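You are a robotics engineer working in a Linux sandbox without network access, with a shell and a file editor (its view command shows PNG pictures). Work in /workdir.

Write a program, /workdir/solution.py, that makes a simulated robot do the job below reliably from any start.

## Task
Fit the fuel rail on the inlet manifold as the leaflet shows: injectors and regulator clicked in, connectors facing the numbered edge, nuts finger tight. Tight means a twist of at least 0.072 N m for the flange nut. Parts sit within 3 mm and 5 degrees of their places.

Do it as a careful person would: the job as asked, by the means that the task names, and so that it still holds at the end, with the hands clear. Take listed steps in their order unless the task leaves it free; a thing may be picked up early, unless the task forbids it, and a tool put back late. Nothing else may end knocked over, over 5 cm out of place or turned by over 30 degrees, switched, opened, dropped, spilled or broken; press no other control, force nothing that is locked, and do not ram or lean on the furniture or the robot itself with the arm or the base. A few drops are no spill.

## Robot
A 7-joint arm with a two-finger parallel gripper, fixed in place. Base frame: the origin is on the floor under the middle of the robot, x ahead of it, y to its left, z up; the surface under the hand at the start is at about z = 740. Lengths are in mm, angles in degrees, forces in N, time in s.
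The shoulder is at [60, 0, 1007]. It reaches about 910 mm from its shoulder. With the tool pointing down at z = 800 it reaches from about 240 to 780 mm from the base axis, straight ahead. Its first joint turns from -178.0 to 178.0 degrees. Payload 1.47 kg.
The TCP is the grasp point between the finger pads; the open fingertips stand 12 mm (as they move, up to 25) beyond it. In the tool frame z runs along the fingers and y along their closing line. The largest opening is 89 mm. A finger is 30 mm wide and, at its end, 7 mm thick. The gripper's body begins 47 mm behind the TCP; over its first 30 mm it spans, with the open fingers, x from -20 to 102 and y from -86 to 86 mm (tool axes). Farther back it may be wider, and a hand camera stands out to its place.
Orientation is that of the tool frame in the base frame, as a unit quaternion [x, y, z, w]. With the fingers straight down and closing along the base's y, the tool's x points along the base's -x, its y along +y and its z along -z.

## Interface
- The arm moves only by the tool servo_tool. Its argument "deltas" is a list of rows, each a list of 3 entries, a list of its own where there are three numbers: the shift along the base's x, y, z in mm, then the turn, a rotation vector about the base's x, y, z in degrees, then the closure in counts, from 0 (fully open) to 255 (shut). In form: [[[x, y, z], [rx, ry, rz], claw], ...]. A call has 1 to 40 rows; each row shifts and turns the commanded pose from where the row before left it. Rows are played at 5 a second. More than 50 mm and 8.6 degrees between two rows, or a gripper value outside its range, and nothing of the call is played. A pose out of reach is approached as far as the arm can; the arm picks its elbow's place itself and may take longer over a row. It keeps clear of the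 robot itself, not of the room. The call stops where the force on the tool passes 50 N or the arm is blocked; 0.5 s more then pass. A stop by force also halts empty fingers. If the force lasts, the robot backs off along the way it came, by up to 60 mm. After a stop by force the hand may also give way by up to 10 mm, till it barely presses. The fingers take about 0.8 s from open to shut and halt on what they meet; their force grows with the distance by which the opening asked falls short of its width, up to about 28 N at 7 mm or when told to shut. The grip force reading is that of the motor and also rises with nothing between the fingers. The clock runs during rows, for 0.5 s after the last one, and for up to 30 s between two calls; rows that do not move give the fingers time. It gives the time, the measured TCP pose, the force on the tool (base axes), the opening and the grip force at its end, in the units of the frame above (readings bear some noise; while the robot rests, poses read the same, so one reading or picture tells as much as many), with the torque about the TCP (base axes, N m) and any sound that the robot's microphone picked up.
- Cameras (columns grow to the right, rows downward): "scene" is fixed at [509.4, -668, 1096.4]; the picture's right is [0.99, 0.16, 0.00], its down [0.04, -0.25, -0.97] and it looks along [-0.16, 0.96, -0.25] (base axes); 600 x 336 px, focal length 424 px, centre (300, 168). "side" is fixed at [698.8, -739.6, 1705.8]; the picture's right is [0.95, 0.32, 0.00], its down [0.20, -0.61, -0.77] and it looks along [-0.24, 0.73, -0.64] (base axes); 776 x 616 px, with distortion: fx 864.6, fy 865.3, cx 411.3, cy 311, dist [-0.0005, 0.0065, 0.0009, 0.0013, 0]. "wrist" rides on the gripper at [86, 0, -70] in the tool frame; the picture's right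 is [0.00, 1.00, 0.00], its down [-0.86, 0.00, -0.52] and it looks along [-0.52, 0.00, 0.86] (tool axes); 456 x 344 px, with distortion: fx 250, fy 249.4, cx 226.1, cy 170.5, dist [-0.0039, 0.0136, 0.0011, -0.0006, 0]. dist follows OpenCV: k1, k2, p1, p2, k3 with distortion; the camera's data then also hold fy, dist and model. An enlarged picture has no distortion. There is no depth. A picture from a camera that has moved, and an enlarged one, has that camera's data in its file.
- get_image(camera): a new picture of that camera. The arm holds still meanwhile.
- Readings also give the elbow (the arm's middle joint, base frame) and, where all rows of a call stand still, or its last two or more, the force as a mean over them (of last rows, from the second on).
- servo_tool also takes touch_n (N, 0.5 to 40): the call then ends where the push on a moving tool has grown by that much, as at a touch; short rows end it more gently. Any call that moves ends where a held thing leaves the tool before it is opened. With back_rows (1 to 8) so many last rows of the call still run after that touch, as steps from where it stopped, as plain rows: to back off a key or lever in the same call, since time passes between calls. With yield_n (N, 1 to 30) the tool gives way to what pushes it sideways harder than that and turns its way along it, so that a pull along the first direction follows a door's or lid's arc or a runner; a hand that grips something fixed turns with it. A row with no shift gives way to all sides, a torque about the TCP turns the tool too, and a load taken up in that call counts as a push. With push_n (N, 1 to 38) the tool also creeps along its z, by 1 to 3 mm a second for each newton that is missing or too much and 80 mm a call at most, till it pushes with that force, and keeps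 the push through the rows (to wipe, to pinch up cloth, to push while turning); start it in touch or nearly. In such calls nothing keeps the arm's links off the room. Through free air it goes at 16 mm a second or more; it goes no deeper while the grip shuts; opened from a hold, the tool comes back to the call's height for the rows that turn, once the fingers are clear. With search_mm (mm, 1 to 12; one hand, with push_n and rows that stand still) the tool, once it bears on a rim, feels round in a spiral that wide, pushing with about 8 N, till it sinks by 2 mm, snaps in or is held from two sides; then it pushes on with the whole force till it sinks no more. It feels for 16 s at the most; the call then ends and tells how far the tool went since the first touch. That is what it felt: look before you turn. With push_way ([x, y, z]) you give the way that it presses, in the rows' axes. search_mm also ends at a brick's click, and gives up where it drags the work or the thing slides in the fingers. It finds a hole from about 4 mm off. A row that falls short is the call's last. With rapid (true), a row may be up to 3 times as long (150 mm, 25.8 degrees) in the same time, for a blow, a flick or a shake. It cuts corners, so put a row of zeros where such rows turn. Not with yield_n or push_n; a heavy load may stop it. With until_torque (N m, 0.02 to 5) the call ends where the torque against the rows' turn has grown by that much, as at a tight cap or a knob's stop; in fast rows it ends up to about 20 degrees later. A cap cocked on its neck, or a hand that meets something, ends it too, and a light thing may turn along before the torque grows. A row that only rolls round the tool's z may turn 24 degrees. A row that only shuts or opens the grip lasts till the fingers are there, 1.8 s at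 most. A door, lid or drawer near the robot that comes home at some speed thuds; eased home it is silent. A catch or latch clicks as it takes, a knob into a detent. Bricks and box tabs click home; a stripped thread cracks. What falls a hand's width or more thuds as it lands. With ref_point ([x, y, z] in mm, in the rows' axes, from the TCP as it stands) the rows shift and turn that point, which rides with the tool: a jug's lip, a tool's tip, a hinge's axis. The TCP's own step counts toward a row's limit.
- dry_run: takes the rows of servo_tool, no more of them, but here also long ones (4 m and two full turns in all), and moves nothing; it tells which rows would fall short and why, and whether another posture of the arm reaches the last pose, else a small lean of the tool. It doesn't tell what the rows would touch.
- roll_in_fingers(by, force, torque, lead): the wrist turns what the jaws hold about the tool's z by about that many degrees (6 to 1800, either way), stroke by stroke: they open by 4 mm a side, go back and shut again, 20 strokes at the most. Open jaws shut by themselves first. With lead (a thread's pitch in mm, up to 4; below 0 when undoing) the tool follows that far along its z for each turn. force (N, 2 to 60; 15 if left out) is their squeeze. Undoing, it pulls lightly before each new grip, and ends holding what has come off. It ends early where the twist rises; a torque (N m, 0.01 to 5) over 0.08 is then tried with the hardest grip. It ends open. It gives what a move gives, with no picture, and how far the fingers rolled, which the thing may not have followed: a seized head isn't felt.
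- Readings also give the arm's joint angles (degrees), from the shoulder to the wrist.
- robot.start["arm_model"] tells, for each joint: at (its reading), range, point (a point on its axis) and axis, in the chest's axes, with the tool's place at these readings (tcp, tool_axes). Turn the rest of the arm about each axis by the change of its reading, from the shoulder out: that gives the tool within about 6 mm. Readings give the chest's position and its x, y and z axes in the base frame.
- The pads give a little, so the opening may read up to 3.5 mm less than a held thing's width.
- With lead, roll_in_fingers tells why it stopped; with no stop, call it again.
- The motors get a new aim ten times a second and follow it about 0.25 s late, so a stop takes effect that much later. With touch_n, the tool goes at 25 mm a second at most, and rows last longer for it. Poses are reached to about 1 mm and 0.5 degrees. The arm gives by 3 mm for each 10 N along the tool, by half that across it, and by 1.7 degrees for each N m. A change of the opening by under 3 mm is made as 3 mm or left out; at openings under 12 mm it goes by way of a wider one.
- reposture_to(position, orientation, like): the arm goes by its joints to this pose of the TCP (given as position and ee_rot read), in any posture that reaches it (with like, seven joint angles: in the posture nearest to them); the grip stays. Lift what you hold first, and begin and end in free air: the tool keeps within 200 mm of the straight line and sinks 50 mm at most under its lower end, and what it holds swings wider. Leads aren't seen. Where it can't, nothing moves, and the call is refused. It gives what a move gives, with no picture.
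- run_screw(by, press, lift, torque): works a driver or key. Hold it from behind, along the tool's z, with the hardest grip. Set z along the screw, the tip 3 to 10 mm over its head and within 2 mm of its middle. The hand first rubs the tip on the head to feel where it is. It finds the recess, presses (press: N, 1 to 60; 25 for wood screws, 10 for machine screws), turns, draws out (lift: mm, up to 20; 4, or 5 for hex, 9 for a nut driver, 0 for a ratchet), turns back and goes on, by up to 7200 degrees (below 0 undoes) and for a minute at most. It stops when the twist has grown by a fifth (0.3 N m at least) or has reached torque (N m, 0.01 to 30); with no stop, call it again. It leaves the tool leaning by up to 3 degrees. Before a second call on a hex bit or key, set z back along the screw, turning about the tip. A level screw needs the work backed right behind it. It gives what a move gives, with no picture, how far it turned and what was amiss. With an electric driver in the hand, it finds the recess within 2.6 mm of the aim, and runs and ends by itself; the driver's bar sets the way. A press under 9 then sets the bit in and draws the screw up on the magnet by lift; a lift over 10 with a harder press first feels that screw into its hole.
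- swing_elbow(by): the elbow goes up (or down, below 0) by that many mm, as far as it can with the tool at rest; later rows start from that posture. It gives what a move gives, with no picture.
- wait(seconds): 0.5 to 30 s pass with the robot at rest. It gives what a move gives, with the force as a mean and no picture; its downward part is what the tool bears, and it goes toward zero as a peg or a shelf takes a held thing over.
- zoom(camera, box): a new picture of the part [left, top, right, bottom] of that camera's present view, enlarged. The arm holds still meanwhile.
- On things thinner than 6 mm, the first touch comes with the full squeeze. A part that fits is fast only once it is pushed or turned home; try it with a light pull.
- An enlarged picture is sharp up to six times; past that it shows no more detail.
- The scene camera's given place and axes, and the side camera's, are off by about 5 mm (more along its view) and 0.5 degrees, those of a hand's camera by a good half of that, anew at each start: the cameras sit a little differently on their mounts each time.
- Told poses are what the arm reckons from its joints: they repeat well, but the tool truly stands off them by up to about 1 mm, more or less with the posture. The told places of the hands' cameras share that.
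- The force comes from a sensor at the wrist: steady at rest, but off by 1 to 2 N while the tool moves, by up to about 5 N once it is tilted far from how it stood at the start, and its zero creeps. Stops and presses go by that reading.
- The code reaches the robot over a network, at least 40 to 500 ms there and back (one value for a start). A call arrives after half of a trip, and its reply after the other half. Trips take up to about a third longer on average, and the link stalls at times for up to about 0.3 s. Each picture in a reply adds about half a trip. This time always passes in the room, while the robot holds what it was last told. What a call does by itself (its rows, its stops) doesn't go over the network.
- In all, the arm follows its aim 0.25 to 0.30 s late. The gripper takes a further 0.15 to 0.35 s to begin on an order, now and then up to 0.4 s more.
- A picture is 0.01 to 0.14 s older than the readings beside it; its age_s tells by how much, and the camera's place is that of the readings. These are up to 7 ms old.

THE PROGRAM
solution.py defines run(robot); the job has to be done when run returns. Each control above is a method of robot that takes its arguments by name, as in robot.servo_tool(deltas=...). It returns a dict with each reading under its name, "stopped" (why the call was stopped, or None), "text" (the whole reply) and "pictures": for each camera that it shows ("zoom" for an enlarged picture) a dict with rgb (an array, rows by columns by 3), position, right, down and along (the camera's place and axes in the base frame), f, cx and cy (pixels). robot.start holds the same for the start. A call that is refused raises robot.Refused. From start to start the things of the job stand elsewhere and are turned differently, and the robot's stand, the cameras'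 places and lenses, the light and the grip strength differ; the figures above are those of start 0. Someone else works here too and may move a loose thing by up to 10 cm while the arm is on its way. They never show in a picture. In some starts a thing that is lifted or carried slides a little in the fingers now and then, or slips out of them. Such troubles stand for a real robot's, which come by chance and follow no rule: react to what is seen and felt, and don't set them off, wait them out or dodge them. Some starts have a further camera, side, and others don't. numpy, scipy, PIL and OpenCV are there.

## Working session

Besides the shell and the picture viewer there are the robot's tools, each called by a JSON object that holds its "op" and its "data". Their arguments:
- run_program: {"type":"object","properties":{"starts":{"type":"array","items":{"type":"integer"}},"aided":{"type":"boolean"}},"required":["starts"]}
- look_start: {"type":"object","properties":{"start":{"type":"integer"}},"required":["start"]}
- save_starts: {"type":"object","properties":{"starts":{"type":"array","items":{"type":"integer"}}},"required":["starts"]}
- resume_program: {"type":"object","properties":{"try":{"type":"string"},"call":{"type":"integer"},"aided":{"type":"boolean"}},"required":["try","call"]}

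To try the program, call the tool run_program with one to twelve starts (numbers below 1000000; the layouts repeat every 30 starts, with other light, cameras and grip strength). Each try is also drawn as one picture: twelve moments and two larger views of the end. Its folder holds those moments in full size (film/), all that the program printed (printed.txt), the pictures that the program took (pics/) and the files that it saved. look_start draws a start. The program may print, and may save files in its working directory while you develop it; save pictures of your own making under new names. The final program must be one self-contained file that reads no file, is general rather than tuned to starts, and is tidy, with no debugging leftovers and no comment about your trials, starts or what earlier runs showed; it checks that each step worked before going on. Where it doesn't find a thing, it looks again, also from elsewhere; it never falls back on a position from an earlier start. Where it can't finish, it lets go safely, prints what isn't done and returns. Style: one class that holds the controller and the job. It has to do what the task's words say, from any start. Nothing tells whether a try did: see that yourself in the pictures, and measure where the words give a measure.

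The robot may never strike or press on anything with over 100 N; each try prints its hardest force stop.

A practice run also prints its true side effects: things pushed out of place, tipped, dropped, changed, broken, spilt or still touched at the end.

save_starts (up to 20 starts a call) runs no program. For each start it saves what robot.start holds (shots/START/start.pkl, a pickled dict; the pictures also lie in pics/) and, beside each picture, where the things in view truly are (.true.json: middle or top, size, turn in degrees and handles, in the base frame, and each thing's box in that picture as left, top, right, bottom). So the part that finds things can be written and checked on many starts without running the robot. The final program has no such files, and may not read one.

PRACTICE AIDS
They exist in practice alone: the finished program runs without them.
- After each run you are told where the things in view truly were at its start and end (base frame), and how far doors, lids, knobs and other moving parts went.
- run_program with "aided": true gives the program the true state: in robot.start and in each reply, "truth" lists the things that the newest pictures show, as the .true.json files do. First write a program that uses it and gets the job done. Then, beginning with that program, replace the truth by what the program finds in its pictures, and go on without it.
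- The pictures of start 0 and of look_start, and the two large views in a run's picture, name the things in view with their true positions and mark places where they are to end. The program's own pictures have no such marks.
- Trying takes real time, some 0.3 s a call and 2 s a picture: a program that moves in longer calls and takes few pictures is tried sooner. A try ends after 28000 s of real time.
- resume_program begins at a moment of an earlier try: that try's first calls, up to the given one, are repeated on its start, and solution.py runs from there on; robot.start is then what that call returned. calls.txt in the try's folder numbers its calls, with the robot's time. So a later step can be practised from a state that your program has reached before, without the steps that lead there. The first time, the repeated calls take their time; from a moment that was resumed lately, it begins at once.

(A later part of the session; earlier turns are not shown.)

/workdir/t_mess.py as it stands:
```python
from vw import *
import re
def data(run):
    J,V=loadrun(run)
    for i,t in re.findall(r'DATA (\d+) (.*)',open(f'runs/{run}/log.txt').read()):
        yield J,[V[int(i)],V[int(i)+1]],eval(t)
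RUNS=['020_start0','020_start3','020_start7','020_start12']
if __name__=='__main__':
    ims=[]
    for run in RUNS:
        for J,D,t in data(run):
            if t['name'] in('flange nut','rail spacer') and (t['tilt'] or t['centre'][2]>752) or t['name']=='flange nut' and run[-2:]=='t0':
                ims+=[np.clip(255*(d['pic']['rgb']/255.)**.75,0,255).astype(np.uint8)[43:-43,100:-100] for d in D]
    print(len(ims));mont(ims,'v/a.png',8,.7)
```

```bash
cd /workdir; sed -n 800,1180p job.py
```

```text
        main = maps[look.colours[0]]
        origin = grid[0, 0] - [margin * step, margin * step, look.height]
        poses = [turn(z=yaw) @ resting(kind, rest) for rest in look.rests for yaw in look.yaws]
        stencils = [stencil(kind, pose, step) for pose in poses]
        size = len(stencils[0][look.colours[0]]) // 2
        blur = min(RADIUS[kind] / 4, 20) / step
        seeds = cv2.GaussianBlur(main, (0, 0), blur) - cv2.blur(main, (int(10 * blur) | 1,) * 2)
        if self.bench is not None:
            on_bench = np.zeros_like(main)
            paint(on_bench, (self.bench - origin[:2]) / step, 1)
            seeds *= on_bench
        found = []
        for _ in range(look.tries):
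            row, column = np.unravel_index(seeds.argmax(), seeds.shape)
            if seeds.max() < 0.15:
                break
            top, left = max(row - margin, 0), max(column - margin, 0)
            window = np.s_[top:row + margin + 1, left:column + margin + 1]
            guesses = []
            for group in np.split(np.arange(len(poses)), len(look.rests)):
                matches = [cv2.minMaxLoc(sum(cv2.matchTemplate(maps[colour][window], weights, cv2.TM_CCORR)
                                             for colour, weights in stencils[i].items())) for i in group]
                best = np.argmax([match[1] for match in matches])
                _, score, _, (x, y) = matches[best]
                if score > 0.25:
                    item = thing(kind, shift(*origin + step * np.array([left + x + size, top + y + size, 0])) @ poses[group[best]])
                    item.match = score
                    guesses.append(fit(item, views, self.slack(kind, half), reach=np.clip(RADIUS[kind] / 8, 4, 20)))
            if guesses:
                item = max(guesses, key=lambda guess: evidence(guess, views))
                found.append(item)
                for solid, image in product(SHAPES[kind], (main, seeds)):
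                    paint(image, (apply(item.pose, solid.corners) - origin)[:, :2] / step, 0)
            cv2.circle(seeds, (int(column), int(row)), int(3 * blur), 0, -1)
            if guesses and item.match > 0.6 and look.count == 1:
                break
        return sorted(found, key=lambda item: -item.match)

    @staticmethod
    def slack(kind, half):
        if kind in ('injector', 'regulator'):
            return (10, 10, 3, 20, 20, 20) if half < 200 else (10, 10, 0.5, 3, 3, 20)
        return (20, 20, 0.05, 0.01, 0.01, 10)

    def outline_bench(self, views, centre):
        """The outline of the table, as the hull of the large patches of its colour."""
        grid = level_grid(np.array([centre[0], centre[1], TABLE]), 900, 4)
        bare = mosaic(views, [view.seen for view in views], ['table'], grid)['table']
        patches = cv2.morphologyEx(np.uint8(bare > 0.5), cv2.MORPH_OPEN, np.ones((3, 3), np.uint8))
        _, labels, stats, _ = cv2.connectedComponentsWithStats(patches)
        large = np.uint8((stats[labels, cv2.CC_STAT_AREA] > 600) & (labels > 0))
        self.bench = cv2.convexHull(np.float32(grid[cv2.dilate(large, np.ones((13, 13), np.uint8)) > 0][:, :2]))[:, 0]

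    def scan(self, views, centre):
        """Lists the loose things that the views show."""
        for kind in ('injector block', 'regulator block', 'rail', 'regulator', 'injector'):
            found = self.search(kind, views, centre, 750)
            for item in found:
                item.doubt = 0 if self.believable(item, views) else 40
                item.doubt += 25 * sum(norm(middle(item) - point) < 10 for point in self.mirages)
            self.things += sorted(found, key=lambda item: item.doubt)[:LOOKS[kind].count - len(self.all_of(kind, True))]
        step = 1.5
        grid = level_grid(np.array([centre[0], centre[1], TABLE + 12]), 750, step)
        masks = [self.uncovered(view, 'nut') for view in views]
        scores, brightness = spots(mosaic(views, masks, ['grey', 'grey tint', 'light', 'table', 'wood', 'blue'], grid), step)
        on_bench = np.zeros_like(scores)
        paint(on_bench, (self.bench - grid[0, 0, :2]) / step, 1)
        scores *= on_bench
        for point in self.mirages:
            scores[norm((grid - point)[..., :2], axis=2) < 10] *= 0.6
        for spare in range(-sum(2 - len(self.all_of(kind, fixed=True)) for kind in TINY), 3):
            peak = np.unravel_index(scores.argmax(), scores.shape)
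            if scores[peak] > (0.15 if spare < 0 else 0.3):
                item = thing('nut' if brightness[peak] > 0.25 else 'spacer', shift(*grid[peak][:2], TABLE))
                item.doubt = 1 + 60 * ramp(scores[peak], 0.6, 0.2)
                self.things.append(item)
            scores[norm(grid - grid[peak], axis=2) < 15] = 0

    def believable(self, item, views):
        match, score = (0.5, 0.15) if item.kind in TINY else (0.35, 0.3)
        return item.match > match and item.score > score and self.in_sight(item, views)

    def look(self, point, half, attitude=None, sides=(0,), skip=None):
        """Enlarged views of a point from nearly above, if possible with the tool turned to this attitude.

        sides: for each view, the angle by which the camera stands to the side.
        """
        bearing = self.bearing(point)
        attitudes = [downward(bearing + yaw, lean) for yaw in range(-135, 136, 45) for lean in (0, 15, 30)]
        costs = [12 + norm(spin(self.tool, pose)) / 30 for pose in attitudes]
        if attitude is not None:
            attitudes.append(frame(*attitude[:3, :3].T))
            costs.append(0)
        choices = list(product(range(len(attitudes)), (10, 17, 25, 32), (135, 160, 200, 250, 320)))
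        index, angle, span = (np.array(column) for column in zip(*choices))
        turned = np.array(attitudes)[index]
        spread = np.degrees(np.arctan(0.7 * half / span))
        costs = np.array(costs)[index] + span / 40 + 40 * ramp(31 - angle + spread, 32, 42)
        costs += 20 * ramp(angle + spread, 42, 52)
        stations = []
        for side in sides:
            rays = unit(np.stack([-np.tan(np.radians(angle)), 0 * angle + np.tan(np.radians(side)), 1 + 0 * angle], 1))
            rays = (turned[:, :3, :3] @ rays[..., None])[..., 0]
            stations.append(shift(*(point - rays * span[:, None]).T) @ turned @ shift(*-CAMERA[:3, 3]))
            sightline = point - rays[:, None] * np.arange(30, 135, 15)[:, None]
            costs += 20 * ramp(self.room(sightline, 0, self.others(skip)).min(1), half / 3, 0)
            costs += (np.degrees(np.arccos(-rays[:, 2])) / 10) ** 2 / len(sides)
            costs += np.where(self.clearance(stations[-1], self.gap, self.things, True) > 12, 0, np.inf)
        for poses in stations:
            costs = self.rate(poses, self.gap, self.things, costs, most=10)
        if not np.isfinite(costs.min()):
            raise RuntimeError('no place to look from')
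        views = []
        for pose in sorted((poses[costs.argmin()] for poses in stations), key=lambda p: norm(p - self.tool)):
            self.travel(pose)
            views.append(self.picture(point, half))
        return views

    def find_ring(self, point, radius, sign=1, reach=4):
        view, = self.look(point, radius + reach + 8)
        return ring(view, point, radius, reach, sign)

    def find_manifold(self):
        """Sweeps the camera round, first toward the front, until the blue plate is in sight."""
        start = self.bearing(self.tool[:3, 3])
        self.reposture(self.lookout(np.clip(start, -80, 80)))
        self.things, views = [], []
        for swing in (0, 35, 70, -35, 105, -70, 140):
            self.travel(self.lookout(start - np.copysign(1, start) * swing))
            views.append(self.picture())
            self.table = table_colour([view.rgb for view in views])
            for view in views:
                view.maps = classify(view.rgb, self.table)
            for item in self.search('manifold', views, self.shoulder, 850):
                facing = item.pose[:3, 1] @ unit(item.pose[:3, 3] - self.shoulder)
                if item.match > 0.45 and facing > 0.4:
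                    item.fixed = True
                    self.manifold, self.things = item, [item]
                    return
        raise RuntimeError('the manifold is not in sight')

    def calibrate(self):
        """Finds how the camera sits on the hand, and the manifold's place, from its bosses and studs."""
        views = []
        for x, yaws in ((-70, (0, 100, 200)), (70, (160, 60, -20))):
            for yaw in yaws:
                self.travel(self.manifold.pose @ shift(x, -15, 215) @ downward(yaw + 10 * (self.tries % 3)))
                views.append(self.picture())
        first = self.manifold.pose

        def poses(values):
            return shift(*values[:3]) @ turn(*values[3:6]), first @ shift(*values[6:9]) @ turn(z=values[9])

        def misses(values):
            mount, manifold = poses(values)
            pairs = [(apply(inv(told @ mount) @ manifold, mark), ray) for told, mark, ray in sightings]
            return np.concatenate([(local - ray * local[2])[:2] for local, ray in pairs]
                                  + [values / [20, 20, 20, 2, 2, 2, 50, 50, 3, 20]])

        values = np.zeros(10)
        for reach, marks in ((12, [(b, 7.5, 1) for b in BOSSES]),
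                             (2, [(b, 7.5, 1) for b in BOSSES] + [(s, 3, -1) for s in STUDS])):
            sightings = []
            for view, (mark, radius, sign) in product(views, marks):
                centre = ring(view, apply(self.manifold.pose, mark), radius, reach, sign)
                if centre is not None:
                    local = apply(inv(view.pose), centre)
                    sightings.append((view.told, mark, local / local[2]))
            if len(sightings) < 8:
                raise RuntimeError('the bosses are not in sight')
            result = least_squares(misses, values, loss='soft_l1', f_scale=0.3)
            values = result.x
            self.mount, self.manifold.pose = poses(values)
            for view in views:
                view.pose = view.told @ self.mount
        if np.median(abs(result.fun)) > 0.6:
            raise RuntimeError('the bosses do not match the manifold')

    def survey(self):
        """Looks over the whole table and lists all that lies on it."""
        centre = self.manifold.pose[:3, 3]
        stations = [(side, 580, 1060, 31) for side in (-48, -16, 16, 48)] + [(side, 390, 1060, 24) for side in (42, 0, -42)]
        mirror = 1 if wrap(self.bearing(self.tool[:3, 3]) - self.bearing(centre)) < 0 else -1
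        views, swing = [], (0, 0, 12, -12, 26, -26)[self.tries % 6]
        for side, radius, height, lean in stations:
            bearing = np.clip(self.bearing(centre) + mirror * side + swing, 6 - SWIVEL, SWIVEL - 6)
            self.travel(self.polar(bearing, radius, height) @ downward(bearing, lean))
            views.append(self.picture())
        self.outline_bench(views, centre)
        self.things = [item for item in self.things if item.fixed and item.kind != 'leaflet']
        self.things.append(self.find_leaflet(views))
        self.scan(views, centre)

    def sight_tabs(self, rail, attitude):
        """Measures an upright rail by the holes in its tabs, and tells whether both were found."""
        if rail.pose[2, 2] < 0.9:
            return False
        views = [self.look(apply(rail.pose, tab), 60, attitude, skip=rail)[0] for tab in TABS]
        guess = fit(thing('rail', rail.pose), views, (10, 10, 0.3, 0.3, 0.3, 5))
        holes = [ring(view, apply(guess.pose, tab), 5.15, 3) for view, tab in zip(views, TABS)]
        if holes[0] is None or holes[1] is None:
            return False
        rail.pose = shift(*np.mean(holes, 0)) @ turn(z=heading(holes[1] - holes[0])) @ shift(*-np.mean(TABS, 0))
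        return True

    @staticmethod
    def sight_bore(part, views, floor):
        """Measures a nut or spacer that stands on an end by its bore, and tells whether that was found."""
        for kind, (height, radius) in TINY.items():
            mouths = [ring(view, np.array([*middle(part)[:2], floor + height]), radius, 13) for view in views]
            if all(mouth is not None for mouth in mouths) and norm(mouths[0] - mouths[1]) < 2.5:
                rims = [ring(view, mouth, 8, 1, -1) for view, mouth in zip(views, mouths)]
                flange_up = kind == 'nut' and all(rim is not None and norm(rim - mouth) < 1 for rim, mouth in zip(rims, mouths))
                part.kind, part.pose = kind, shift(*np.mean(mouths, 0)) @ (turn(x=180) if flange_up else shift(z=-height))
                return True
        return False

    def examine(self, part, attitude=None):
        """Measures a loose part closely, and tells whether it is there."""
        if part.kind == 'rail' and self.sight_tabs(part, attitude):
            return True
        centre = middle(part)
        views = self.look(centre, max(RADIUS[part.kind] + 16, 32), attitude, (-15, 15), part)
        supports = [item for item in self.things if item.kind not in PINCHES]
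        floors = [TABLE] + [z for z in (TABLE + 8, TABLE + 21)
                            if part.kind != 'rail' and self.room(np.array([[*centre[:2], z]]), 0, supports)[0] < 10]
        if part.kind in TINY and any(self.sight_bore(part, views, floor) for floor in floors):
            return True
        guesses = []
        for kind, floor in product(TINY if part.kind in TINY else [part.kind], floors):
            found = [item for item in self.search(kind, views, centre, RADIUS[kind] + 25, floor)
                     if self.believable(item, views) and norm((middle(item) - centre)[:2]) < 20 + 20 * (kind == 'rail')]
            guesses += sorted(found, key=lambda item: norm((middle(item) - centre)[:2]))[:1]
        if not guesses:
            return False
        best = max(guesses, key=lambda guess: evidence(guess, views))
        part.kind, part.pose = best.kind, best.pose
        if part.kind in DEPTHS:
            settle(part, views)
        elif part.kind == 'rail':
            self.sight_tabs(part, attitude)
        return True

    def standing(self, kind, pose, attitude=None):
        """The injector or regulator that stands about at this pose, measured closely, or None."""
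        centre = apply(pose, MIDDLE[kind])
        self.set_gap(FULL_GAP)
        known = [item for item in self.things if item.kind == kind and norm(middle(item) - centre) < 25]
        self.things = [item for item in self.things if all(item is not other for other in known)]
        part = thing(kind, pose, fixed=True)
        self.things.append(part)
        views = self.look(centre, RADIUS[kind] + 16, attitude, (-15, 15), part)
        colours = LOOKS[kind].colours[:1]
        guesses = [fit(thing(kind, pose @ turn(z=yaw)), views, (5, 5, 0.05, 0.01, 0.01, 20), colours=colours)
                   for yaw in range(0, 360, 40 if kind == 'injector' else 360)]
        part.pose = max(guesses, key=lambda guess: evidence(guess, views)).pose
        if fit(part, views, (5, 5, 2, 0.01, 0.01, 20), 2.5, colours=colours, sharp=True).score > 0.6:
            part.pose[2, 3] = pose[2, 3]
            return part
        self.things = self.others(part) + [item for item in known if not item.fixed]
        return None

    # ------------------------------------------------------------ planning grips

    def grips(self, part, up, limit):
        """Ways to take a part, the best first.

        up: the direction that is to point up where it is put. limit: how far the tool may lean from that.
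        """
        choices, upright = [], limit == 0
        for point, directions, width, cost in PINCHES[part.kind]:
            centre = apply(part.pose, point)
            tools, costs = [np.empty((0, 4, 4))], [[]]
            for direction in directions:
                closing = part.pose[:3, :3] @ direction
                skew = 0 if directions is AROUND else np.sort(abs(direction))[1]
                if abs(closing[2]) > (0.3 if directions is AROUND else 0.7) or (upright and skew + abs(up @ closing) > 0.02):
                    continue
                down = -up if upright else unit(closing * closing[2] - UP)
                lean, across, depth = np.array(list(product(
                    [0] if upright else (0, -7, 7, -15, 15, -22, 22, -30, 30, -42, 42, -50, 50, -58, 58),
                    [0] if upright else (0, -5, 5, -9, 9), (3.5, 4.5, 6, 9, 13)))).T
                base = frame(np.cross(closing, down), closing, down, centre)
                tools.append(base @ turn(y=lean) @ shift(across, 0, depth - fingertip(width)))
                costs.append(cost + 12 * abs(closing[2]) + 14 * skew + abs(lean) / 30 + abs(across) / 10
                             + 8 * ramp(np.minimum(depth, 15 - abs(across)), 7, 3) + depth / 20)
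            tools, costs = np.concatenate(tools), np.concatenate(costs)
            tilts = np.degrees(np.arccos(np.clip(-tools[:, :3, 2] @ up, -1, 1)))
            tips = [(x, y, fingertip(width)) for x in (-14, 14) for y in (-width / 2 - 7, width / 2 + 7)]
            fine = (tilts < limit + 1) & (apply(tools, tips)[..., 2].min(1) > TABLE + (2.4 if part.kind == 'nut' else 1.8))
            tools, costs = tools[fine], (costs + 6 * ramp(tilts, 35, 60) + np.maximum(tilts - STEEPEST, 0))[fine]
            balls = hand_balls(width)
            costs[self.room(apply(tools, balls[:, :3]), balls[:, 3], [part]).min(1) < -1.9] = np.inf
            for miss in self.misses if len(tools) else ():
                costs += 10 * (norm((tools - miss)[:, :3, 3], axis=1) < 10) * (norm(spin(tools, miss), axis=1) < 20)
            for spare, extra in ((14, 0), (7, 5)):
                rated = self.rate(tools, min(width + spare, FULL_GAP), self.others(part), costs + extra, 200, 40)
                choices += [Record(tool=tools[i], width=width, gap=width + spare, cost=rated[i])
                            for i in np.flatnonzero(np.isfinite(rated))]
        return sorted(choices, key=lambda grip: grip.cost)

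    def pair(self, part, places, costs=0.0, limit=61):
        """The best grip with which the part can also be put at one of these places, or None."""
        best, tried, carry = None, [], places @ inv(part.pose)
        for grip in self.grips(part, carry[0, 2, :3], limit) if len(places) else ():
            if len(tried) == 30 or (best and grip.cost > best.cost - 3):
                break
            if any(norm(spin(grip.tool, other.tool)) < 7 and grip.width == other.width for other in tried):
                continue
            tried.append(grip)
            rated = grip.cost + self.rate(carry @ grip.tool, grip.gap, self.others(part), costs, 10, 45)
            if np.isfinite(rated.min()) and (best is None or rated.min() < best.cost):
                best = Record(part=part, grip=grip, place=places[rated.argmin()], cost=rated.min(), aside=False)
        return best

    def free_places(self, part, attitude):
        """Poses in this attitude, but for the yaw, on bare table where the part would be easy to take; and their costs."""
        side, radius, yaw = np.array(list(product(range(-66, 67, 6), range(300, 641, 40), range(0, 360, 30)))).T
        bearing = np.clip(self.bearing(self.manifold.pose[:3, 3]) + side, 15 - SWIVEL, SWIVEL - 15)
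        places = self.polar(bearing, radius, TABLE) @ turn(z=yaw) @ resting(part.kind, frame(*attitude[:3, :3].T))
        balls = part_balls(part.kind)
        points = apply(places, balls[:, :3])
        edges = unit(np.roll(self.bench, -1, 0) - self.bench)
        inward = np.column_stack([-edges[:, 1], edges[:, 0]])
        inside = (points[..., :2] @ inward.T - (self.bench * inward).sum(1)).min((1, 2)) > 75
        wide = self.room(points, balls[:, 3] + (10 if part.kind == 'rail' else 40), self.others(part)).min(1)
        costs = 20 * ramp(wide, 30, 0) + norm(points.mean(1) - middle(part), axis=1) / 100 + abs(radius - 480) / 40
        costs += 10 * ramp(abs(bearing), 65, 85)
        if part.kind in DEPTHS:
            costs += 15 * ramp(abs(abs(wrap(heading(places[:, :3, 2]) - bearing)) - 110), 20, 50)
        best = np.argsort(np.where(inside & (wide > 0), costs, np.inf))[:min(150, (inside & (wide > 0)).sum())]
        return places[best], costs[best]

    def lowest_place(self, part, attitude, hold, gap):
        """The best free place for a part with this pose in the tool's frame, as low as the hand gets; and its cost."""
        places, costs = self.free_places(part, attitude)
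        if not len(places):
            raise RuntimeError('no bare spot on the table')
        places = shift(z=max(0, 3 - headroom(places[0] @ inv(hold), gap))) @ places
        costs = self.rate(places @ inv(hold), gap, self.others(part), costs, 10, 45)
        return places[costs.argmin()], costs.min()

    def plan_aside(self, part):
        plan = self.pair(part, *self.free_places(part, part.pose))
        if plan:
            plan.aside, plan.cost = True, plan.cost / 2 + 45 + 30 * part.moves
        return plan

    def plan_righting(self, part):
        """How to turn a part that fell over back up, as far as the hand can lean, and lay it aside."""
        options = []
        for grip in self.grips(part, part.pose[:3, 2], 180):
            hold = inv(grip.tool) @ part.pose
            lean = min(np.degrees(np.arccos(np.clip(-hold[2, 2], -1, 1))), STEEPEST)
            attitude = turn(x=180) @ turn(*lean * unit(np.cross(Z, hold[:3, 2]))) @ frame(*hold[:3, :3].T)
            fall = max(0, -headroom(shift(z=TABLE) @ resting(part.kind, attitude) @ inv(hold), grip.gap))
            options.append((grip.cost + fall / 2, grip, attitude, hold))
        for cost, grip, attitude, hold in sorted(options, key=lambda option: option[0])[:12]:
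            place, strain = self.lowest_place(part, attitude, hold, grip.gap)
            if np.isfinite(strain):
                return Record(part=part, grip=grip, place=place, cost=45 + (cost + strain) / 4, aside=True)
        return None

    def plan(self, part, places):
        """How to bring a part to one of the places: at once, or by first laying it aside."""
        plan = self.pair(part, places, limit=61 if part.kind in DEPTHS else 0)
        if plan and plan.cost < 45:
            return plan
        fallen = part.kind not in DEPTHS and part.pose[2, 2] < 0.9
        detour = (fallen and self.plan_righting(part)) or self.plan_aside(part)
        return min(filter(None, (plan, detour)), key=lambda p: p.cost, default=None)

    def plan_here(self, part, places):
        """How to take a part that stands in a hole or on a stud from straight above, for one of the places."""
        plan = self.pair(part, places, limit=0)
        if plan is None:
            raise RuntimeError(f'the {part.kind} cannot be taken where it stands')
        return plan

    # ------------------------------------------------------------ handling
```

```bash
cd /workdir; sed -n 1180,1540p job.py
```

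```text
    def reach(self, grip):
        """Brings the open fingers down around a part."""
        self.set_gap(grip.gap)
        self.travel(shift(z=40) @ grip.tool)
        self.follow([shift(z=22) @ grip.tool], step=10, touch_n=5)
        self.follow([grip.tool], step=3, touch_n=4)
        if norm((grip.tool - self.tool)[:3, 3]) > 2.5:
            self.misses.append(grip.tool)
            raise RuntimeError('the fingers met something beside the part')

    def take(self, part, grip):
        self.reach(grip)
        self.set_gap(0)
        if abs(self.gap - grip.width) > 3:
            self.misses.append(grip.tool)
            self.set_gap(grip.gap)
            raise RuntimeError(f'the fingers missed the {part.kind}')
        offset = apply(inv(grip.tool), self.tool[:3, 3]) * [1, 0, 1]
        self.held = Record(kind=part.kind, grip=shift(*-offset) @ inv(grip.tool) @ part.pose, home=part.pose,
                           width=self.gap, opening=grip.gap, firm=True)
        self.things = self.others(part)

    def tool_for(self, place):
        return place @ inv(self.held.grip)

    def release(self, fixed=False, rise=45):
        item, opening = thing(self.held.kind, self.tool @ self.held.grip, fixed), self.held.opening
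        self.held = None
        self.things.append(item)
        self.set_gap(opening)
        self.rise(rise)
        return item

    def put_down(self, place):
        goal = self.tool_for(place)
        self.travel(shift(z=45) @ goal)
        self.follow([shift(z=-np.clip(headroom(goal, self.gap), 2, 15)) @ goal], step=2.5, touch_n=3)
        return self.release()

    def insert(self, place, depth):
        """Lowers the held part by depth into or onto its place, and feels round where it meets the rim."""
        goal = self.tool_for(place)
        self.travel(shift(z=depth + 14) @ goal)
        self.clicked = False
        if not self.follow([shift(z=-6) @ goal], step=2.5, touch_n=3):
            raise RuntimeError(f'the {self.held.kind} passed by its place')
        for feel in ({'yield_n': 1.5}, {'search_mm': 5}, {'yield_n': 1.5}, None):
            print('  ins', np.round((self.tool - goal)[:3, 3], 1), np.round(spin(goal, self.tool), 1), self.reply['contact_force'])
            if self.tool[2, 3] < goal[2, 3] + 3:
                return
            if feel:
                self.play(STILL * 14, push_n=6, push_way=[0, 0, -1], **feel)
        raise RuntimeError(f'the {self.held.kind} did not go into its place')

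    def choose(self, kind, places):
        """Finds a part, measures it closely and plans how to bring it to one of the places."""
        for _ in range(8):
            plans = filter(None, [self.plan(part, places) for part in self.all_of(kind)])
            plan = min(plans, key=lambda p: p.cost + p.part.doubt, default=None)
            unsure = [item for item in self.things if item.doubt and (item.kind == kind or {item.kind, kind} == set(TINY))]
            if plan is None and not unsure:
                break
            part = plan.part if plan else min(unsure, key=lambda item: item.doubt)
            self.set_gap(FULL_GAP)
            if self.examine(part, plan.grip.tool if plan and self.tries % 3 < 2 else None):
                part.doubt = 0
                plan = self.plan(part, places) if part.kind == kind else None
                if plan:
                    return plan
            else:
                self.things = self.others(part)
                self.mirages.append(middle(part))
                if part.doubt < 10:
                    raise RuntimeError(f'the {part.kind} is not where it was seen')
        raise RuntimeError(f'no {kind} can be taken')

    def pick_up(self, plan):
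        """Picks up a part, and lays it aside if that is the plan."""
        print('  plan', round(plan.cost, 1), plan.aside)
        self.take(plan.part, plan.grip)
        self.rise(40)
        if plan.aside:
            self.put_down(plan.place).moves = plan.part.moves + 1

    def fetch(self, kind, places):
        """Picks up a part in a grip that serves for one of the places, and returns that place."""
        for _ in range(4):
            plan = self.choose(kind, places)
            self.pick_up(plan)
            if not plan.aside:
                return plan.place
        raise RuntimeError(f'the {kind} does not come to lie where it can be taken')

    def clear_block(self, kind):
        """Lays aside the loose parts of a kind that lie on top of something."""
        for part in self.all_of(kind):
            if self.examine(part) and apply(part.pose, CORNERS[kind])[:, 2].min() > TABLE + 10:
                plan = self.plan_aside(part)
                if plan:
                    self.pick_up(plan)

    def stand_up(self, kind):
        """Stands a part in a hole of its block, unless one is there, and returns its pose."""
        holes = []
        for block in self.all_of(kind + ' block'):
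            view, = self.look(middle(block) + 11 * UP, RADIUS[block.kind] * 0.8, skip=block)
            for guess in apply(block.pose, HOLES[kind]):
                hole = ring(view, guess, BORES[kind], 12)
                part = self.standing(kind, shift(*guess - DEPTHS[kind] * UP)) if hole is None else None
                if part:
                    return part.pose
                holes += [] if hole is None else [hole]
        if 2 * len(holes) < len(HOLES[kind]):
            if self.tries:
                self.clear_block(kind)
            raise RuntimeError(f'the holes of the {kind} block are not in sight')
        self.things = [item for item in self.things if not (item.fixed and item.kind == kind and item.pose[2, 3] < TABLE + 20)]
        places = np.concatenate([shift(*hole - DEPTHS[kind] * UP) @ turn(z=np.arange(0, 360, 15)) for hole in holes])
        if kind == 'injector':
            places = places[np.isfinite(self.rate(places @ shift(z=47) @ downward(90), 35, self.things, most=100))]
        place = self.fetch(kind, places)
        self.insert(place, DEPTHS[kind])
        part = self.release(fixed=True)
        part.pose = shift(*place[:3, 3]) @ turn(z=heading(part.pose[:3, 0]))
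        return part.pose

    def press(self, force):
        """Pushes straight down and eases off."""
        z = self.tool.copy()
        self.play(STILL * 20, push_n=force, yield_n=4)
        print('  press', self.clicked, np.round((self.tool - z)[:3, 3], 1), np.round(spin(z, self.tool), 1), self.reply['contact_force'], self.reply['moment'])
        self.lower(-12, 5)

    def click_in(self):
        """Presses the held part home and lets go. It is fast if it clicked or resists a light pull."""
        if not self.clicked:
            self.press(21)
        z = self.tool.copy()
        resists = self.lower(-4, 6)
        print('  pull', resists, np.round((self.tool - z)[:3, 3], 1), self.reply['contact_force'])
        if not resists:
            self.lower(10, 3)
        part = self.release(fixed=True)
        if not self.clicked:
            self.set_gap(0)
            top = apply(part.pose, (0, 0, CORNERS[part.kind][:, 2].max()))
            thumb = shift(*top + fingertip(0) * UP) @ downward(heading(self.tool[:3, 0]))
            self.follow([shift(z=15) @ thumb], step=5, touch_n=3)
            self.follow([shift(z=-12) @ thumb], step=2, touch_n=3)
            self.press(32)
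            self.rise(30)
        return self.clicked or resists

    # ------------------------------------------------------------ the job

    def on_manifold(self, point, yaws=0.0):
        return self.manifold.pose @ shift(*point) @ turn(z=yaws)

    def plug_in(self, kind, mouth, yaws):
        """Clicks an injector or the regulator into the hole with this mouth, turned to one of the yaws."""
        hole, fast = self.find_ring(mouth, 7.5), False
        seats = shift(*(mouth if hole is None else hole) - DEPTHS[kind] * UP) @ turn(z=yaws)
        seat = seats[0]
        if hole is not None or not self.standing(kind, seat):
            self.replace(kind, apply(seat, MIDDLE[kind]), None)
            part = self.standing(kind, self.stand_up(kind))
            if part is None:
                raise RuntimeError(f'the {kind} does not stand in its block')
            plan = self.plan_here(part, seats)
            self.take(part, plan.grip)
            self.rise(35)
            self.insert(plan.place, DEPTHS[kind])
            seat, fast = plan.place, self.click_in()
        for _ in range(4):
            part = self.standing(kind, seat, self.tool if fast else None)
            if part is None:
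                raise RuntimeError(f'the {kind} is not in its place')
            error = spin(part.pose, seat)[2] if len(seats) == 1 else 0.0
            print('  off', np.round((part.pose - seat)[:3, 3], 1), round(error, 1))
            if fast and abs(error) < 2.5:
                return
            self.take(part, self.plan_here(part, seats).grip)
            self.clicked = False
            self.follow([shift(*seat[:3, 3]) @ turn(z=error) @ shift(*-seat[:3, 3]) @ self.tool], until_torque=0.4)
            fast = self.click_in()
        raise RuntimeError(f'the {kind} is not clicked in straight')

    def fit_injector(self, boss):
        self.plug_in('injector', apply(self.manifold.pose, boss), [heading(self.manifold.pose[:3, 0])])

    def stud_top(self, stud):
        top = self.find_ring(apply(self.manifold.pose, stud), 3, -1, 3)
        if top is None:
            raise RuntimeError('a stud is not in sight')
        return top

    def replace(self, kind, point, item):
        """Puts the item, if there is one, in the list instead of the things of its kind at this point."""
        self.things = [other for other in self.things if other.kind != kind or norm(middle(other) - point) > 25]
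        self.things += [item] if item else []
        return item

    def spacer_on(self, stud):
        """The spacer on a stud, known by the mouth of its bore, or None."""
        mouth = apply(self.manifold.pose, (*stud[:2], SPACER_TOP))
        self.set_gap(FULL_GAP)
        found = any(ring(view, mouth, TINY['spacer'][1], 2) is not None for view in self.look(mouth, 25, sides=(-15, 15)))
        return self.replace('spacer', mouth, thing('spacer', shift(*mouth - 20 * UP), fixed=True) if found else None)

    def fit_spacer(self, stud):
        if not self.spacer_on(stud):
            length = stud[2] - POST_TOP
            self.insert(self.fetch('spacer', shift(*self.stud_top(stud) - length * UP) @ ANY_YAW), length)
            self.release(fixed=True)
            if not self.spacer_on(stud):
                raise RuntimeError('the spacer is not on its stud')

    def rail_on(self, seat):
        """The rail on the manifold, measured closely at its tabs, or None."""
        self.set_gap(FULL_GAP)
        rail, views = thing('rail', shift(z=8) @ seat, fixed=True), []
        self.replace('rail', middle(rail), rail)
        for tab in TABS:
            views += self.look(apply(seat, tab * [1, 0.5, 1]), 50, sides=(-15, 15), skip=rail)
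        fit(rail, views, (10, 10, 20, 20, 10, 10), reach=10)
        print('  rail', round(rail.score, 2), np.round(apply(rail.pose, TABS) - apply(seat, TABS), 1).tolist())
        self.things = self.others(rail)
        return self.replace('rail', middle(rail), rail if rail.score > 0.45 else None)

    def fit_rail(self):
        seat = self.on_manifold([0, 0, SPACER_TOP - 26])
        rail = self.rail_on(seat) if self.tries else None
        for _ in range(3):
            if rail and abs(apply(rail.pose, TABS) - apply(seat, TABS)).max() < 2.5:
                return
            if rail:
                self.take(rail, self.plan_here(rail, seat[None]).grip)
                self.rise(35)
            else:
                self.fetch('rail', seat[None])
            self.insert(seat, STUDS[0][2] - SPACER_TOP)
            self.press(15)
            self.release(fixed=True)
            rail = self.rail_on(seat)
            if rail is None:
                break
        raise RuntimeError('the rail does not sit on the spacers')

    def nut_on(self, stud):
        """The nut on a stud, measured closely, or None if the red tab shows round the stud."""
        point = apply(self.manifold.pose, (*stud[:2], TAB_TOP + PILOT / 2))
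        self.set_gap(FULL_GAP)
        views = self.look(point + 5 * UP, 25, sides=(-15, 15))
        bare = np.mean([sample(view.maps['red'], view, point + 7.2 * AROUND) for view in views])
        nut = fit(thing('nut', shift(*point), fixed=True), views, (2, 2, 8, 0.01, 0.01, 0.01), 4, colours=['grey'])
        print('  nut', round(bare, 2), round(nut.score, 2), np.round(nut.pose[:3, 3] - point + PILOT / 2 * UP, 1))
        return self.replace('nut', point, nut if bare < 0.4 else None)

    def run_down(self, nut, travel):
        """Rolls a nut down its thread by at most this travel, and tells whether it came finger tight."""
        grip = self.plan_here(nut, nut.pose[None]).grip
        self.reach(grip)
        left, stopped = 360 * travel / PITCH, None
        while left > 0 and not stopped:
            stopped = self.note(self.robot.roll_in_fingers(by=min(1800, left + 10), force=15, torque=TWIST, lead=PITCH))
            left -= max(self.reply['fingers rolled'], 100)
            print('  rolled', left, stopped, np.round((self.tool - grip.tool)[:3, 3], 1))
        self.set_gap(0)
        tight = self.play([(0 * UP, -1.5 * UP)] * 14 + STILL, until_torque=TWIST)
        print('  tight', tight, self.gap, self.reply['moment'])
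        tight = 'torque' in str(tight) and self.gap > 11
        self.set_gap(grip.gap)
        self.rise(40)
        return tight

    def fit_nut(self, stud):
        nut = self.nut_on(stud)
        if not nut:
            self.insert(self.fetch('nut', shift(*self.stud_top(stud) - PILOT * UP) @ ANY_YAW), PILOT)
            self.release(fixed=True)
            nut = self.nut_on(stud)
        tight = False
        for _ in range(4):
            if not nut:
                break
            height = (inv(self.manifold.pose) @ nut.pose)[2, 3] - TAB_TOP
            if tight and height < 3:
                return
            tight = self.run_down(nut, np.clip(height + 1.5, 1.5, 9.5))
            nut = self.nut_on(stud)
        raise RuntimeError('the nut is not tight on its stud')

    def fit_regulator(self):
        rail, = self.all_of('rail', fixed=True)
        self.plug_in('regulator', apply(rail.pose, SOCKET), np.arange(0, 360, 15))

    def let_go(self):
        """Lays what the hand holds on the bare table, and brings the hand clear."""
        if self.held:
            self.held.firm = False
        self.play(STILL * 4)
        if self.held and self.gap > 3:
            self.rise(30)
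            attitude = self.held.home
            if self.held.kind in DEPTHS and attitude[2, 2] > 0.9:
                attitude = turn(*50 * (attitude @ inv(self.held.grip))[:3, 1]) @ attitude
            part = thing(self.held.kind, self.tool @ self.held.grip)
            self.put_down(self.lowest_place(part, attitude, self.held.grip, self.held.opening)[0])
        else:
            self.held = None
            self.set_gap(self.gap + 10)
            self.rise(40 if self.tool[2, 3] < 1000 else 0)
        self.set_gap(FULL_GAP)

    def take_stock(self):
        """Frees the hand and finds where everything is."""
        if self.bench is None:
            self.find_manifold()
            self.calibrate()
        else:
            self.let_go()
        self.survey()

    def attempt(self, step, *arguments):
        """Runs a step, and takes stock anew whenever it goes wrong. Tells whether it worked in the end."""
        for self.tries in range(12):
            try:
                if self.tries or self.bench is None:
                    self.take_stock()
                step(*arguments)
                return True
            except (RuntimeError, self.robot.Refused) as trouble:
                print(f'Trying again: {trouble}.')
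        return False

    def withdraw(self):
        """Leaves the hand empty and high over the table."""
        for _ in range(3):
            try:
                self.let_go()
                self.travel(self.lookout(self.bearing(self.tool[:3, 3])))
                return
            except (RuntimeError, self.robot.Refused) as trouble:
                print(f'The hand is not clear yet: {trouble}.')

    def run(self):
        steps = [(f'injector {number}', self.fit_injector, boss) for number, boss in enumerate(BOSSES, 1)]
        steps += [(f'spacer {number}', self.fit_spacer, stud) for number, stud in enumerate(STUDS, 1)]
        steps += [('rail', self.fit_rail)]
        steps += [(f'nut {number}', self.fit_nut, stud) for number, stud in enumerate(STUDS, 1)]
        steps += [('regulator', self.fit_regulator)]
        while steps and self.attempt(*steps[0][1:]):
            steps.pop(0)
        self.withdraw()
        print('Not fitted: ' + ', '.join(name for name, *_ in steps) + '.' if steps else 'All parts are fitted.')


def run(robot):
    FuelRailJob(robot).run()
```

```bash
cd /workdir; cat harness.py; cat vw.py; cat lg.sh; cat dev_full.py; cat t_mess4.py
```

```text
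import sys,time,pickle,traceback,os
sys.path.insert(0,'/workdir')
import numpy as np, cv2, job
from job import *
from t_see import draw,terr,NAMES
def r1(x): return np.round(np.asarray(x,float),1).tolist()
def desc(t):
    return f"{t.kind}@{r1(middle(t))} ax{np.round(t.pose[:3,2],2).tolist()} yaw{heading(t.pose[:3,0]):.1f} m{getattr(t,'match',0):.2f} s{t.score:.2f}"
class Spy:
    def __init__(s,r): s.r=r; s.n=0; s.start=r.start; s.Refused=r.Refused; s.truth=None
    def __getattr__(s,k):
        f=getattr(s.r,k)
        def g(**kw):
            s.n+=1; o=f(**kw)
            if o.get('truth'): s.truth=o['truth']
            return o
        return g
class Dbg(FuelRailJob):
    def log(s,*a):
        with open('log.txt','a') as f: print(f"[{s.robot.n} {s.reply['time']:.0f}s]",*a,file=f)
    def setup(s): s.views=[]; s.calls=[]; s.depth=0; s.t0=time.time()
    def develop(s,p,tool,gap):
        v=super().develop(p,tool,gap); s.views.append(dict(pic={k:p[k] for k in ('rgb','right','down','along','position','f','cx','cy')},tool=tool,gap=gap,n=s.robot.n,truth=s.robot.truth,things=pickle.dumps(s.things),held=pickle.dumps(s.held))); return v
    def note(s,r):
        s.reply=r; o=r['stopped']
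        if (o and 'changed by as much' not in o and 'it sank' not in o) or r.get('heard'): s.log('   !',(o or '')[:60],r.get('heard'),[k[:30] for k in r if 'reach' in k],r['position'],'F',r['contact_force'],'gap',r['finger_gap'])
        s.calls.append((s.robot.n,{k:v for k,v in r.items() if k not in ('pictures','truth')}))
        return super().note(r)
    def travel(s,g):
        try: super().travel(g)
        finally:
            q=s.solve(s.tool[None])[0][0]; d=np.array(s.reply['joint angles'])-q
            if abs(d).max()>60: s.log('   posture',r1(s.reply['joint angles']),r1(q))
    def alltruth(s): return [t for d in s.views[-7:] if d['truth'] for t in (d['truth']['things'] if isinstance(d['truth'],dict) else d['truth'])]
    def state(s): return {k:getattr(s,k) for k in ('things','mount','table','bench','manifold','held','claw','mirages','misses','tries','clicked','arm','chest','shoulder','lens')}
    def snap(s): pickle.dump(s.state(),open(f'state_{s.robot.n}.pkl','wb'))
    def dump(s):
        pickle.dump(dict(views=s.views,calls=s.calls,**s.state()),open('views.pkl','wb')); print('real',round(time.time()-s.t0),'calls',s.robot.n,'pics',len(s.views),'cpu',round(time.process_time()))
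def wrap_(name,after=None,snap=False):
    if not hasattr(FuelRailJob,name): return
    def f(s,*a,**k):
        if snap: s.snap(); s.log('>>',name,*[r1(x) if isinstance(x,np.ndarray) and x.ndim==1 else x for x in a if isinstance(x,str) or (isinstance(x,np.ndarray) and x.ndim==1)])
        o=getattr(FuelRailJob,name)(s,*a,**k)
        if after: s.log(name,after(s,o,*a))
        return o
    setattr(Dbg,name,f)
wrap_('find_manifold',lambda s,o:desc(s.manifold))
wrap_('calibrate',lambda s,o:(r1(s.mount[:3,3]),np.round(spin(np.eye(4),s.mount),2).tolist(),r1(s.manifold.pose[:3,3]),r1(heading(s.manifold.pose[:3,0]))))
wrap_('survey',lambda s,o,*a:' '.join(f'{t.kind[:3]}{terr(t,s.alltruth()):.0f}'+(f'({t.doubt:.0f})' if t.doubt>1 else '') for t in s.things if not t.fixed))
def tv(s,kind,c):
    T=s.robot.truth
    if not T: return ''
    T=[t for t in (T['things'] if isinstance(T,dict) else T) if t['name']==NAMES.get(kind,kind)]
    if not T: return 'no truth'
    t=min(T,key=lambda t:norm(c-t['centre']));return f"T{r1(t['centre']-c)} y{t['yaw']:.0f} t{t['tilt']}"
def cen(kind,P): return apply(P,(CORNERS[kind].min(0)+CORNERS[kind].max(0))/2)
wrap_('examine',lambda s,o,p,*a:f'{o} {desc(p)} {tv(s,p.kind,cen(p.kind,p.pose))}')
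wrap_('standing',lambda s,o,k,P,*a:f'{o and desc(o)} {tv(s,k,cen(k,o.pose if o else P))}')
def _ih(s,o):
    P=s.tool@s.held.grip;return f'{tv(s,s.held.kind,cen(s.held.kind,P))} vs y{heading(P[:3,0]):.0f} t{np.degrees(np.arccos(min(1,P[2,2]))):.0f} #{len(s.views)-1}'
wrap_('spacer_on',lambda s,o,*a:bool(o))
wrap_('find_ring',lambda s,o,p,*a:o if o is None else r1(o-p))
wrap_('take',lambda s,o,p,g:f'{p.kind} gap {s.gap} w {g.width} cost {g.cost:.1f} z {np.round(g.tool[:3,2],2).tolist()} err {r1((s.tool-g.tool)[:3,3])}')
#wrap_('insert',lambda s,o,p,d:r1((s.tool@s.held.grip-p)[:3,3]))
wrap_('put_down',lambda s,o,p:r1((o.pose-p)[:3,3]))
for n in ('fit_injector','fit_spacer','fit_rail','fit_nut','fit_regulator'): wrap_(n,None,True)
def make(robot,state=None):
    sp=Spy(robot)
    job.print=lambda *a:(J.log(*a),str(a[0]).startswith(' ') or print(sp.n,str(a[0]).replace('Trying again: ','').replace('the ','')[:44],end='; '))
    if state is None:
        J=Dbg.__new__(Dbg); J.setup(); J.__init__(sp)
    else:
        J=Dbg.__new__(Dbg); J.setup(); J.robot=sp; J.__dict__.update(pickle.load(open('/workdir/runs/'+state,'rb'))); [J.__dict__.setdefault(k,v) for k,v in dict(misses=[],tries=0,clicked=False).items()]
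        for t in J.things: t.__dict__.setdefault('doubt',0.);t.__dict__.setdefault('moves',0)
        J.mirages=[m for m in J.mirages if not isinstance(m,tuple)]
        sp.n=int(state.split('_')[-1][:-4]); J.note(sp.wait(seconds=.5))
    return J
def guard(J,f):
    try: f()
    except Exception: J.log(traceback.format_exc());print(traceback.format_exc()[-150:])
    finally: J.dump()
import sys,glob
from t_see import *
from t_cls import cls
def loadrun(run):
    D=pickle.load(open(sorted(glob.glob(f'/workdir/runs/{run}*/views.pkl'),key=len)[0],'rb'))
    J=FuelRailJob.__new__(FuelRailJob);J.__dict__.update({k:v for k,v in D.items() if k!='views'});J.heard=[]
    return J,D['views']
def view(J,d):
    v=J.develop(d['pic'],d['tool'],d['gap']);return v
def truthof(d):
    T=d['truth'];return T['things'] if isinstance(T,dict) else T
if __name__=='__main__':
    J,V=loadrun(sys.argv[1]);idx=eval(sys.argv[2]);mode=sys.argv[5] if len(sys.argv)>5 else 'o';ims=[]
    print(len(V),[(i,V[i]['n']) for i in idx])
    for i in idx:
        v=view(J,V[i]);j=i%len(V)
        th=pickle.loads(V[j+1]['things']) if j+1<len(V) else J.things
        if 'f' in mode: th=J.things
        if 'o' in mode or 'f' in mode: ims.append(draw(v,[t for t in th if t.kind!='manifold' or 'm' in mode]))
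        if 'r' in mode: ims.append(np.clip(255*(v.rgb/255.)**.75,0,255).astype(np.uint8))
        if 'c' in mode: ims.append(cls(v))
    mont(ims,'v/a.png',int(sys.argv[3]),float(sys.argv[4]))
#!/bin/bash
# lg.sh RUN from to [width]
awk -v a=$2 -v b=$3 '/^\[/{n=substr($1,2)+0} n>=a&&n<=b' runs/$1/log.txt | grep -v "^  \|^Traceback\|^$" | sed 's/ [0-9]*s\]/]/; s/\.0\b//g; s/, /,/g; s/ m0.00 s1.00//; s/stopped in row//' | cut -c1-${4:-170}
import sys; sys.path.insert(0,'/workdir')
from harness import *
def run(robot):
    J=make(robot); guard(J,J.run)
from t_mess import *
from t_pl import show,places
from harness import desc,r1
for run in RUNS:
    for J,D,t in data(run):
        kind={v:k for k,v in NAMES.items()}[t['name']]
        if not(t['tilt'] or kind in DEPTHS): continue
        W=[view(J,d) for d in D];c=np.array(t['centre']);J.look=lambda *a,**k:W;J.in_sight=lambda *a:True
        p=min([x for x in J.things if x.kind==kind or {x.kind,kind}==set(TINY)],key=lambda x:norm(middle(x)-c))
        e0=norm((middle(p)-c)[:2]);ok=J.examine(p);t0=time.time()
        try: pl=J.plan(p,places(J,p.kind))
        except ValueError: pl=J.plan_aside(p)
        print(run,t['tilt'],f'{e0:.0f}',ok,desc(p)[:60],show(pl),pl and f'tilt {np.degrees(np.arccos(min(1,pl.place[2,2]))):.0f} fall {apply(pl.place,CORNERS[p.kind])[:,2].min()-TABLE:.0f}',f'{time.time()-t0:.0f}s')
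```

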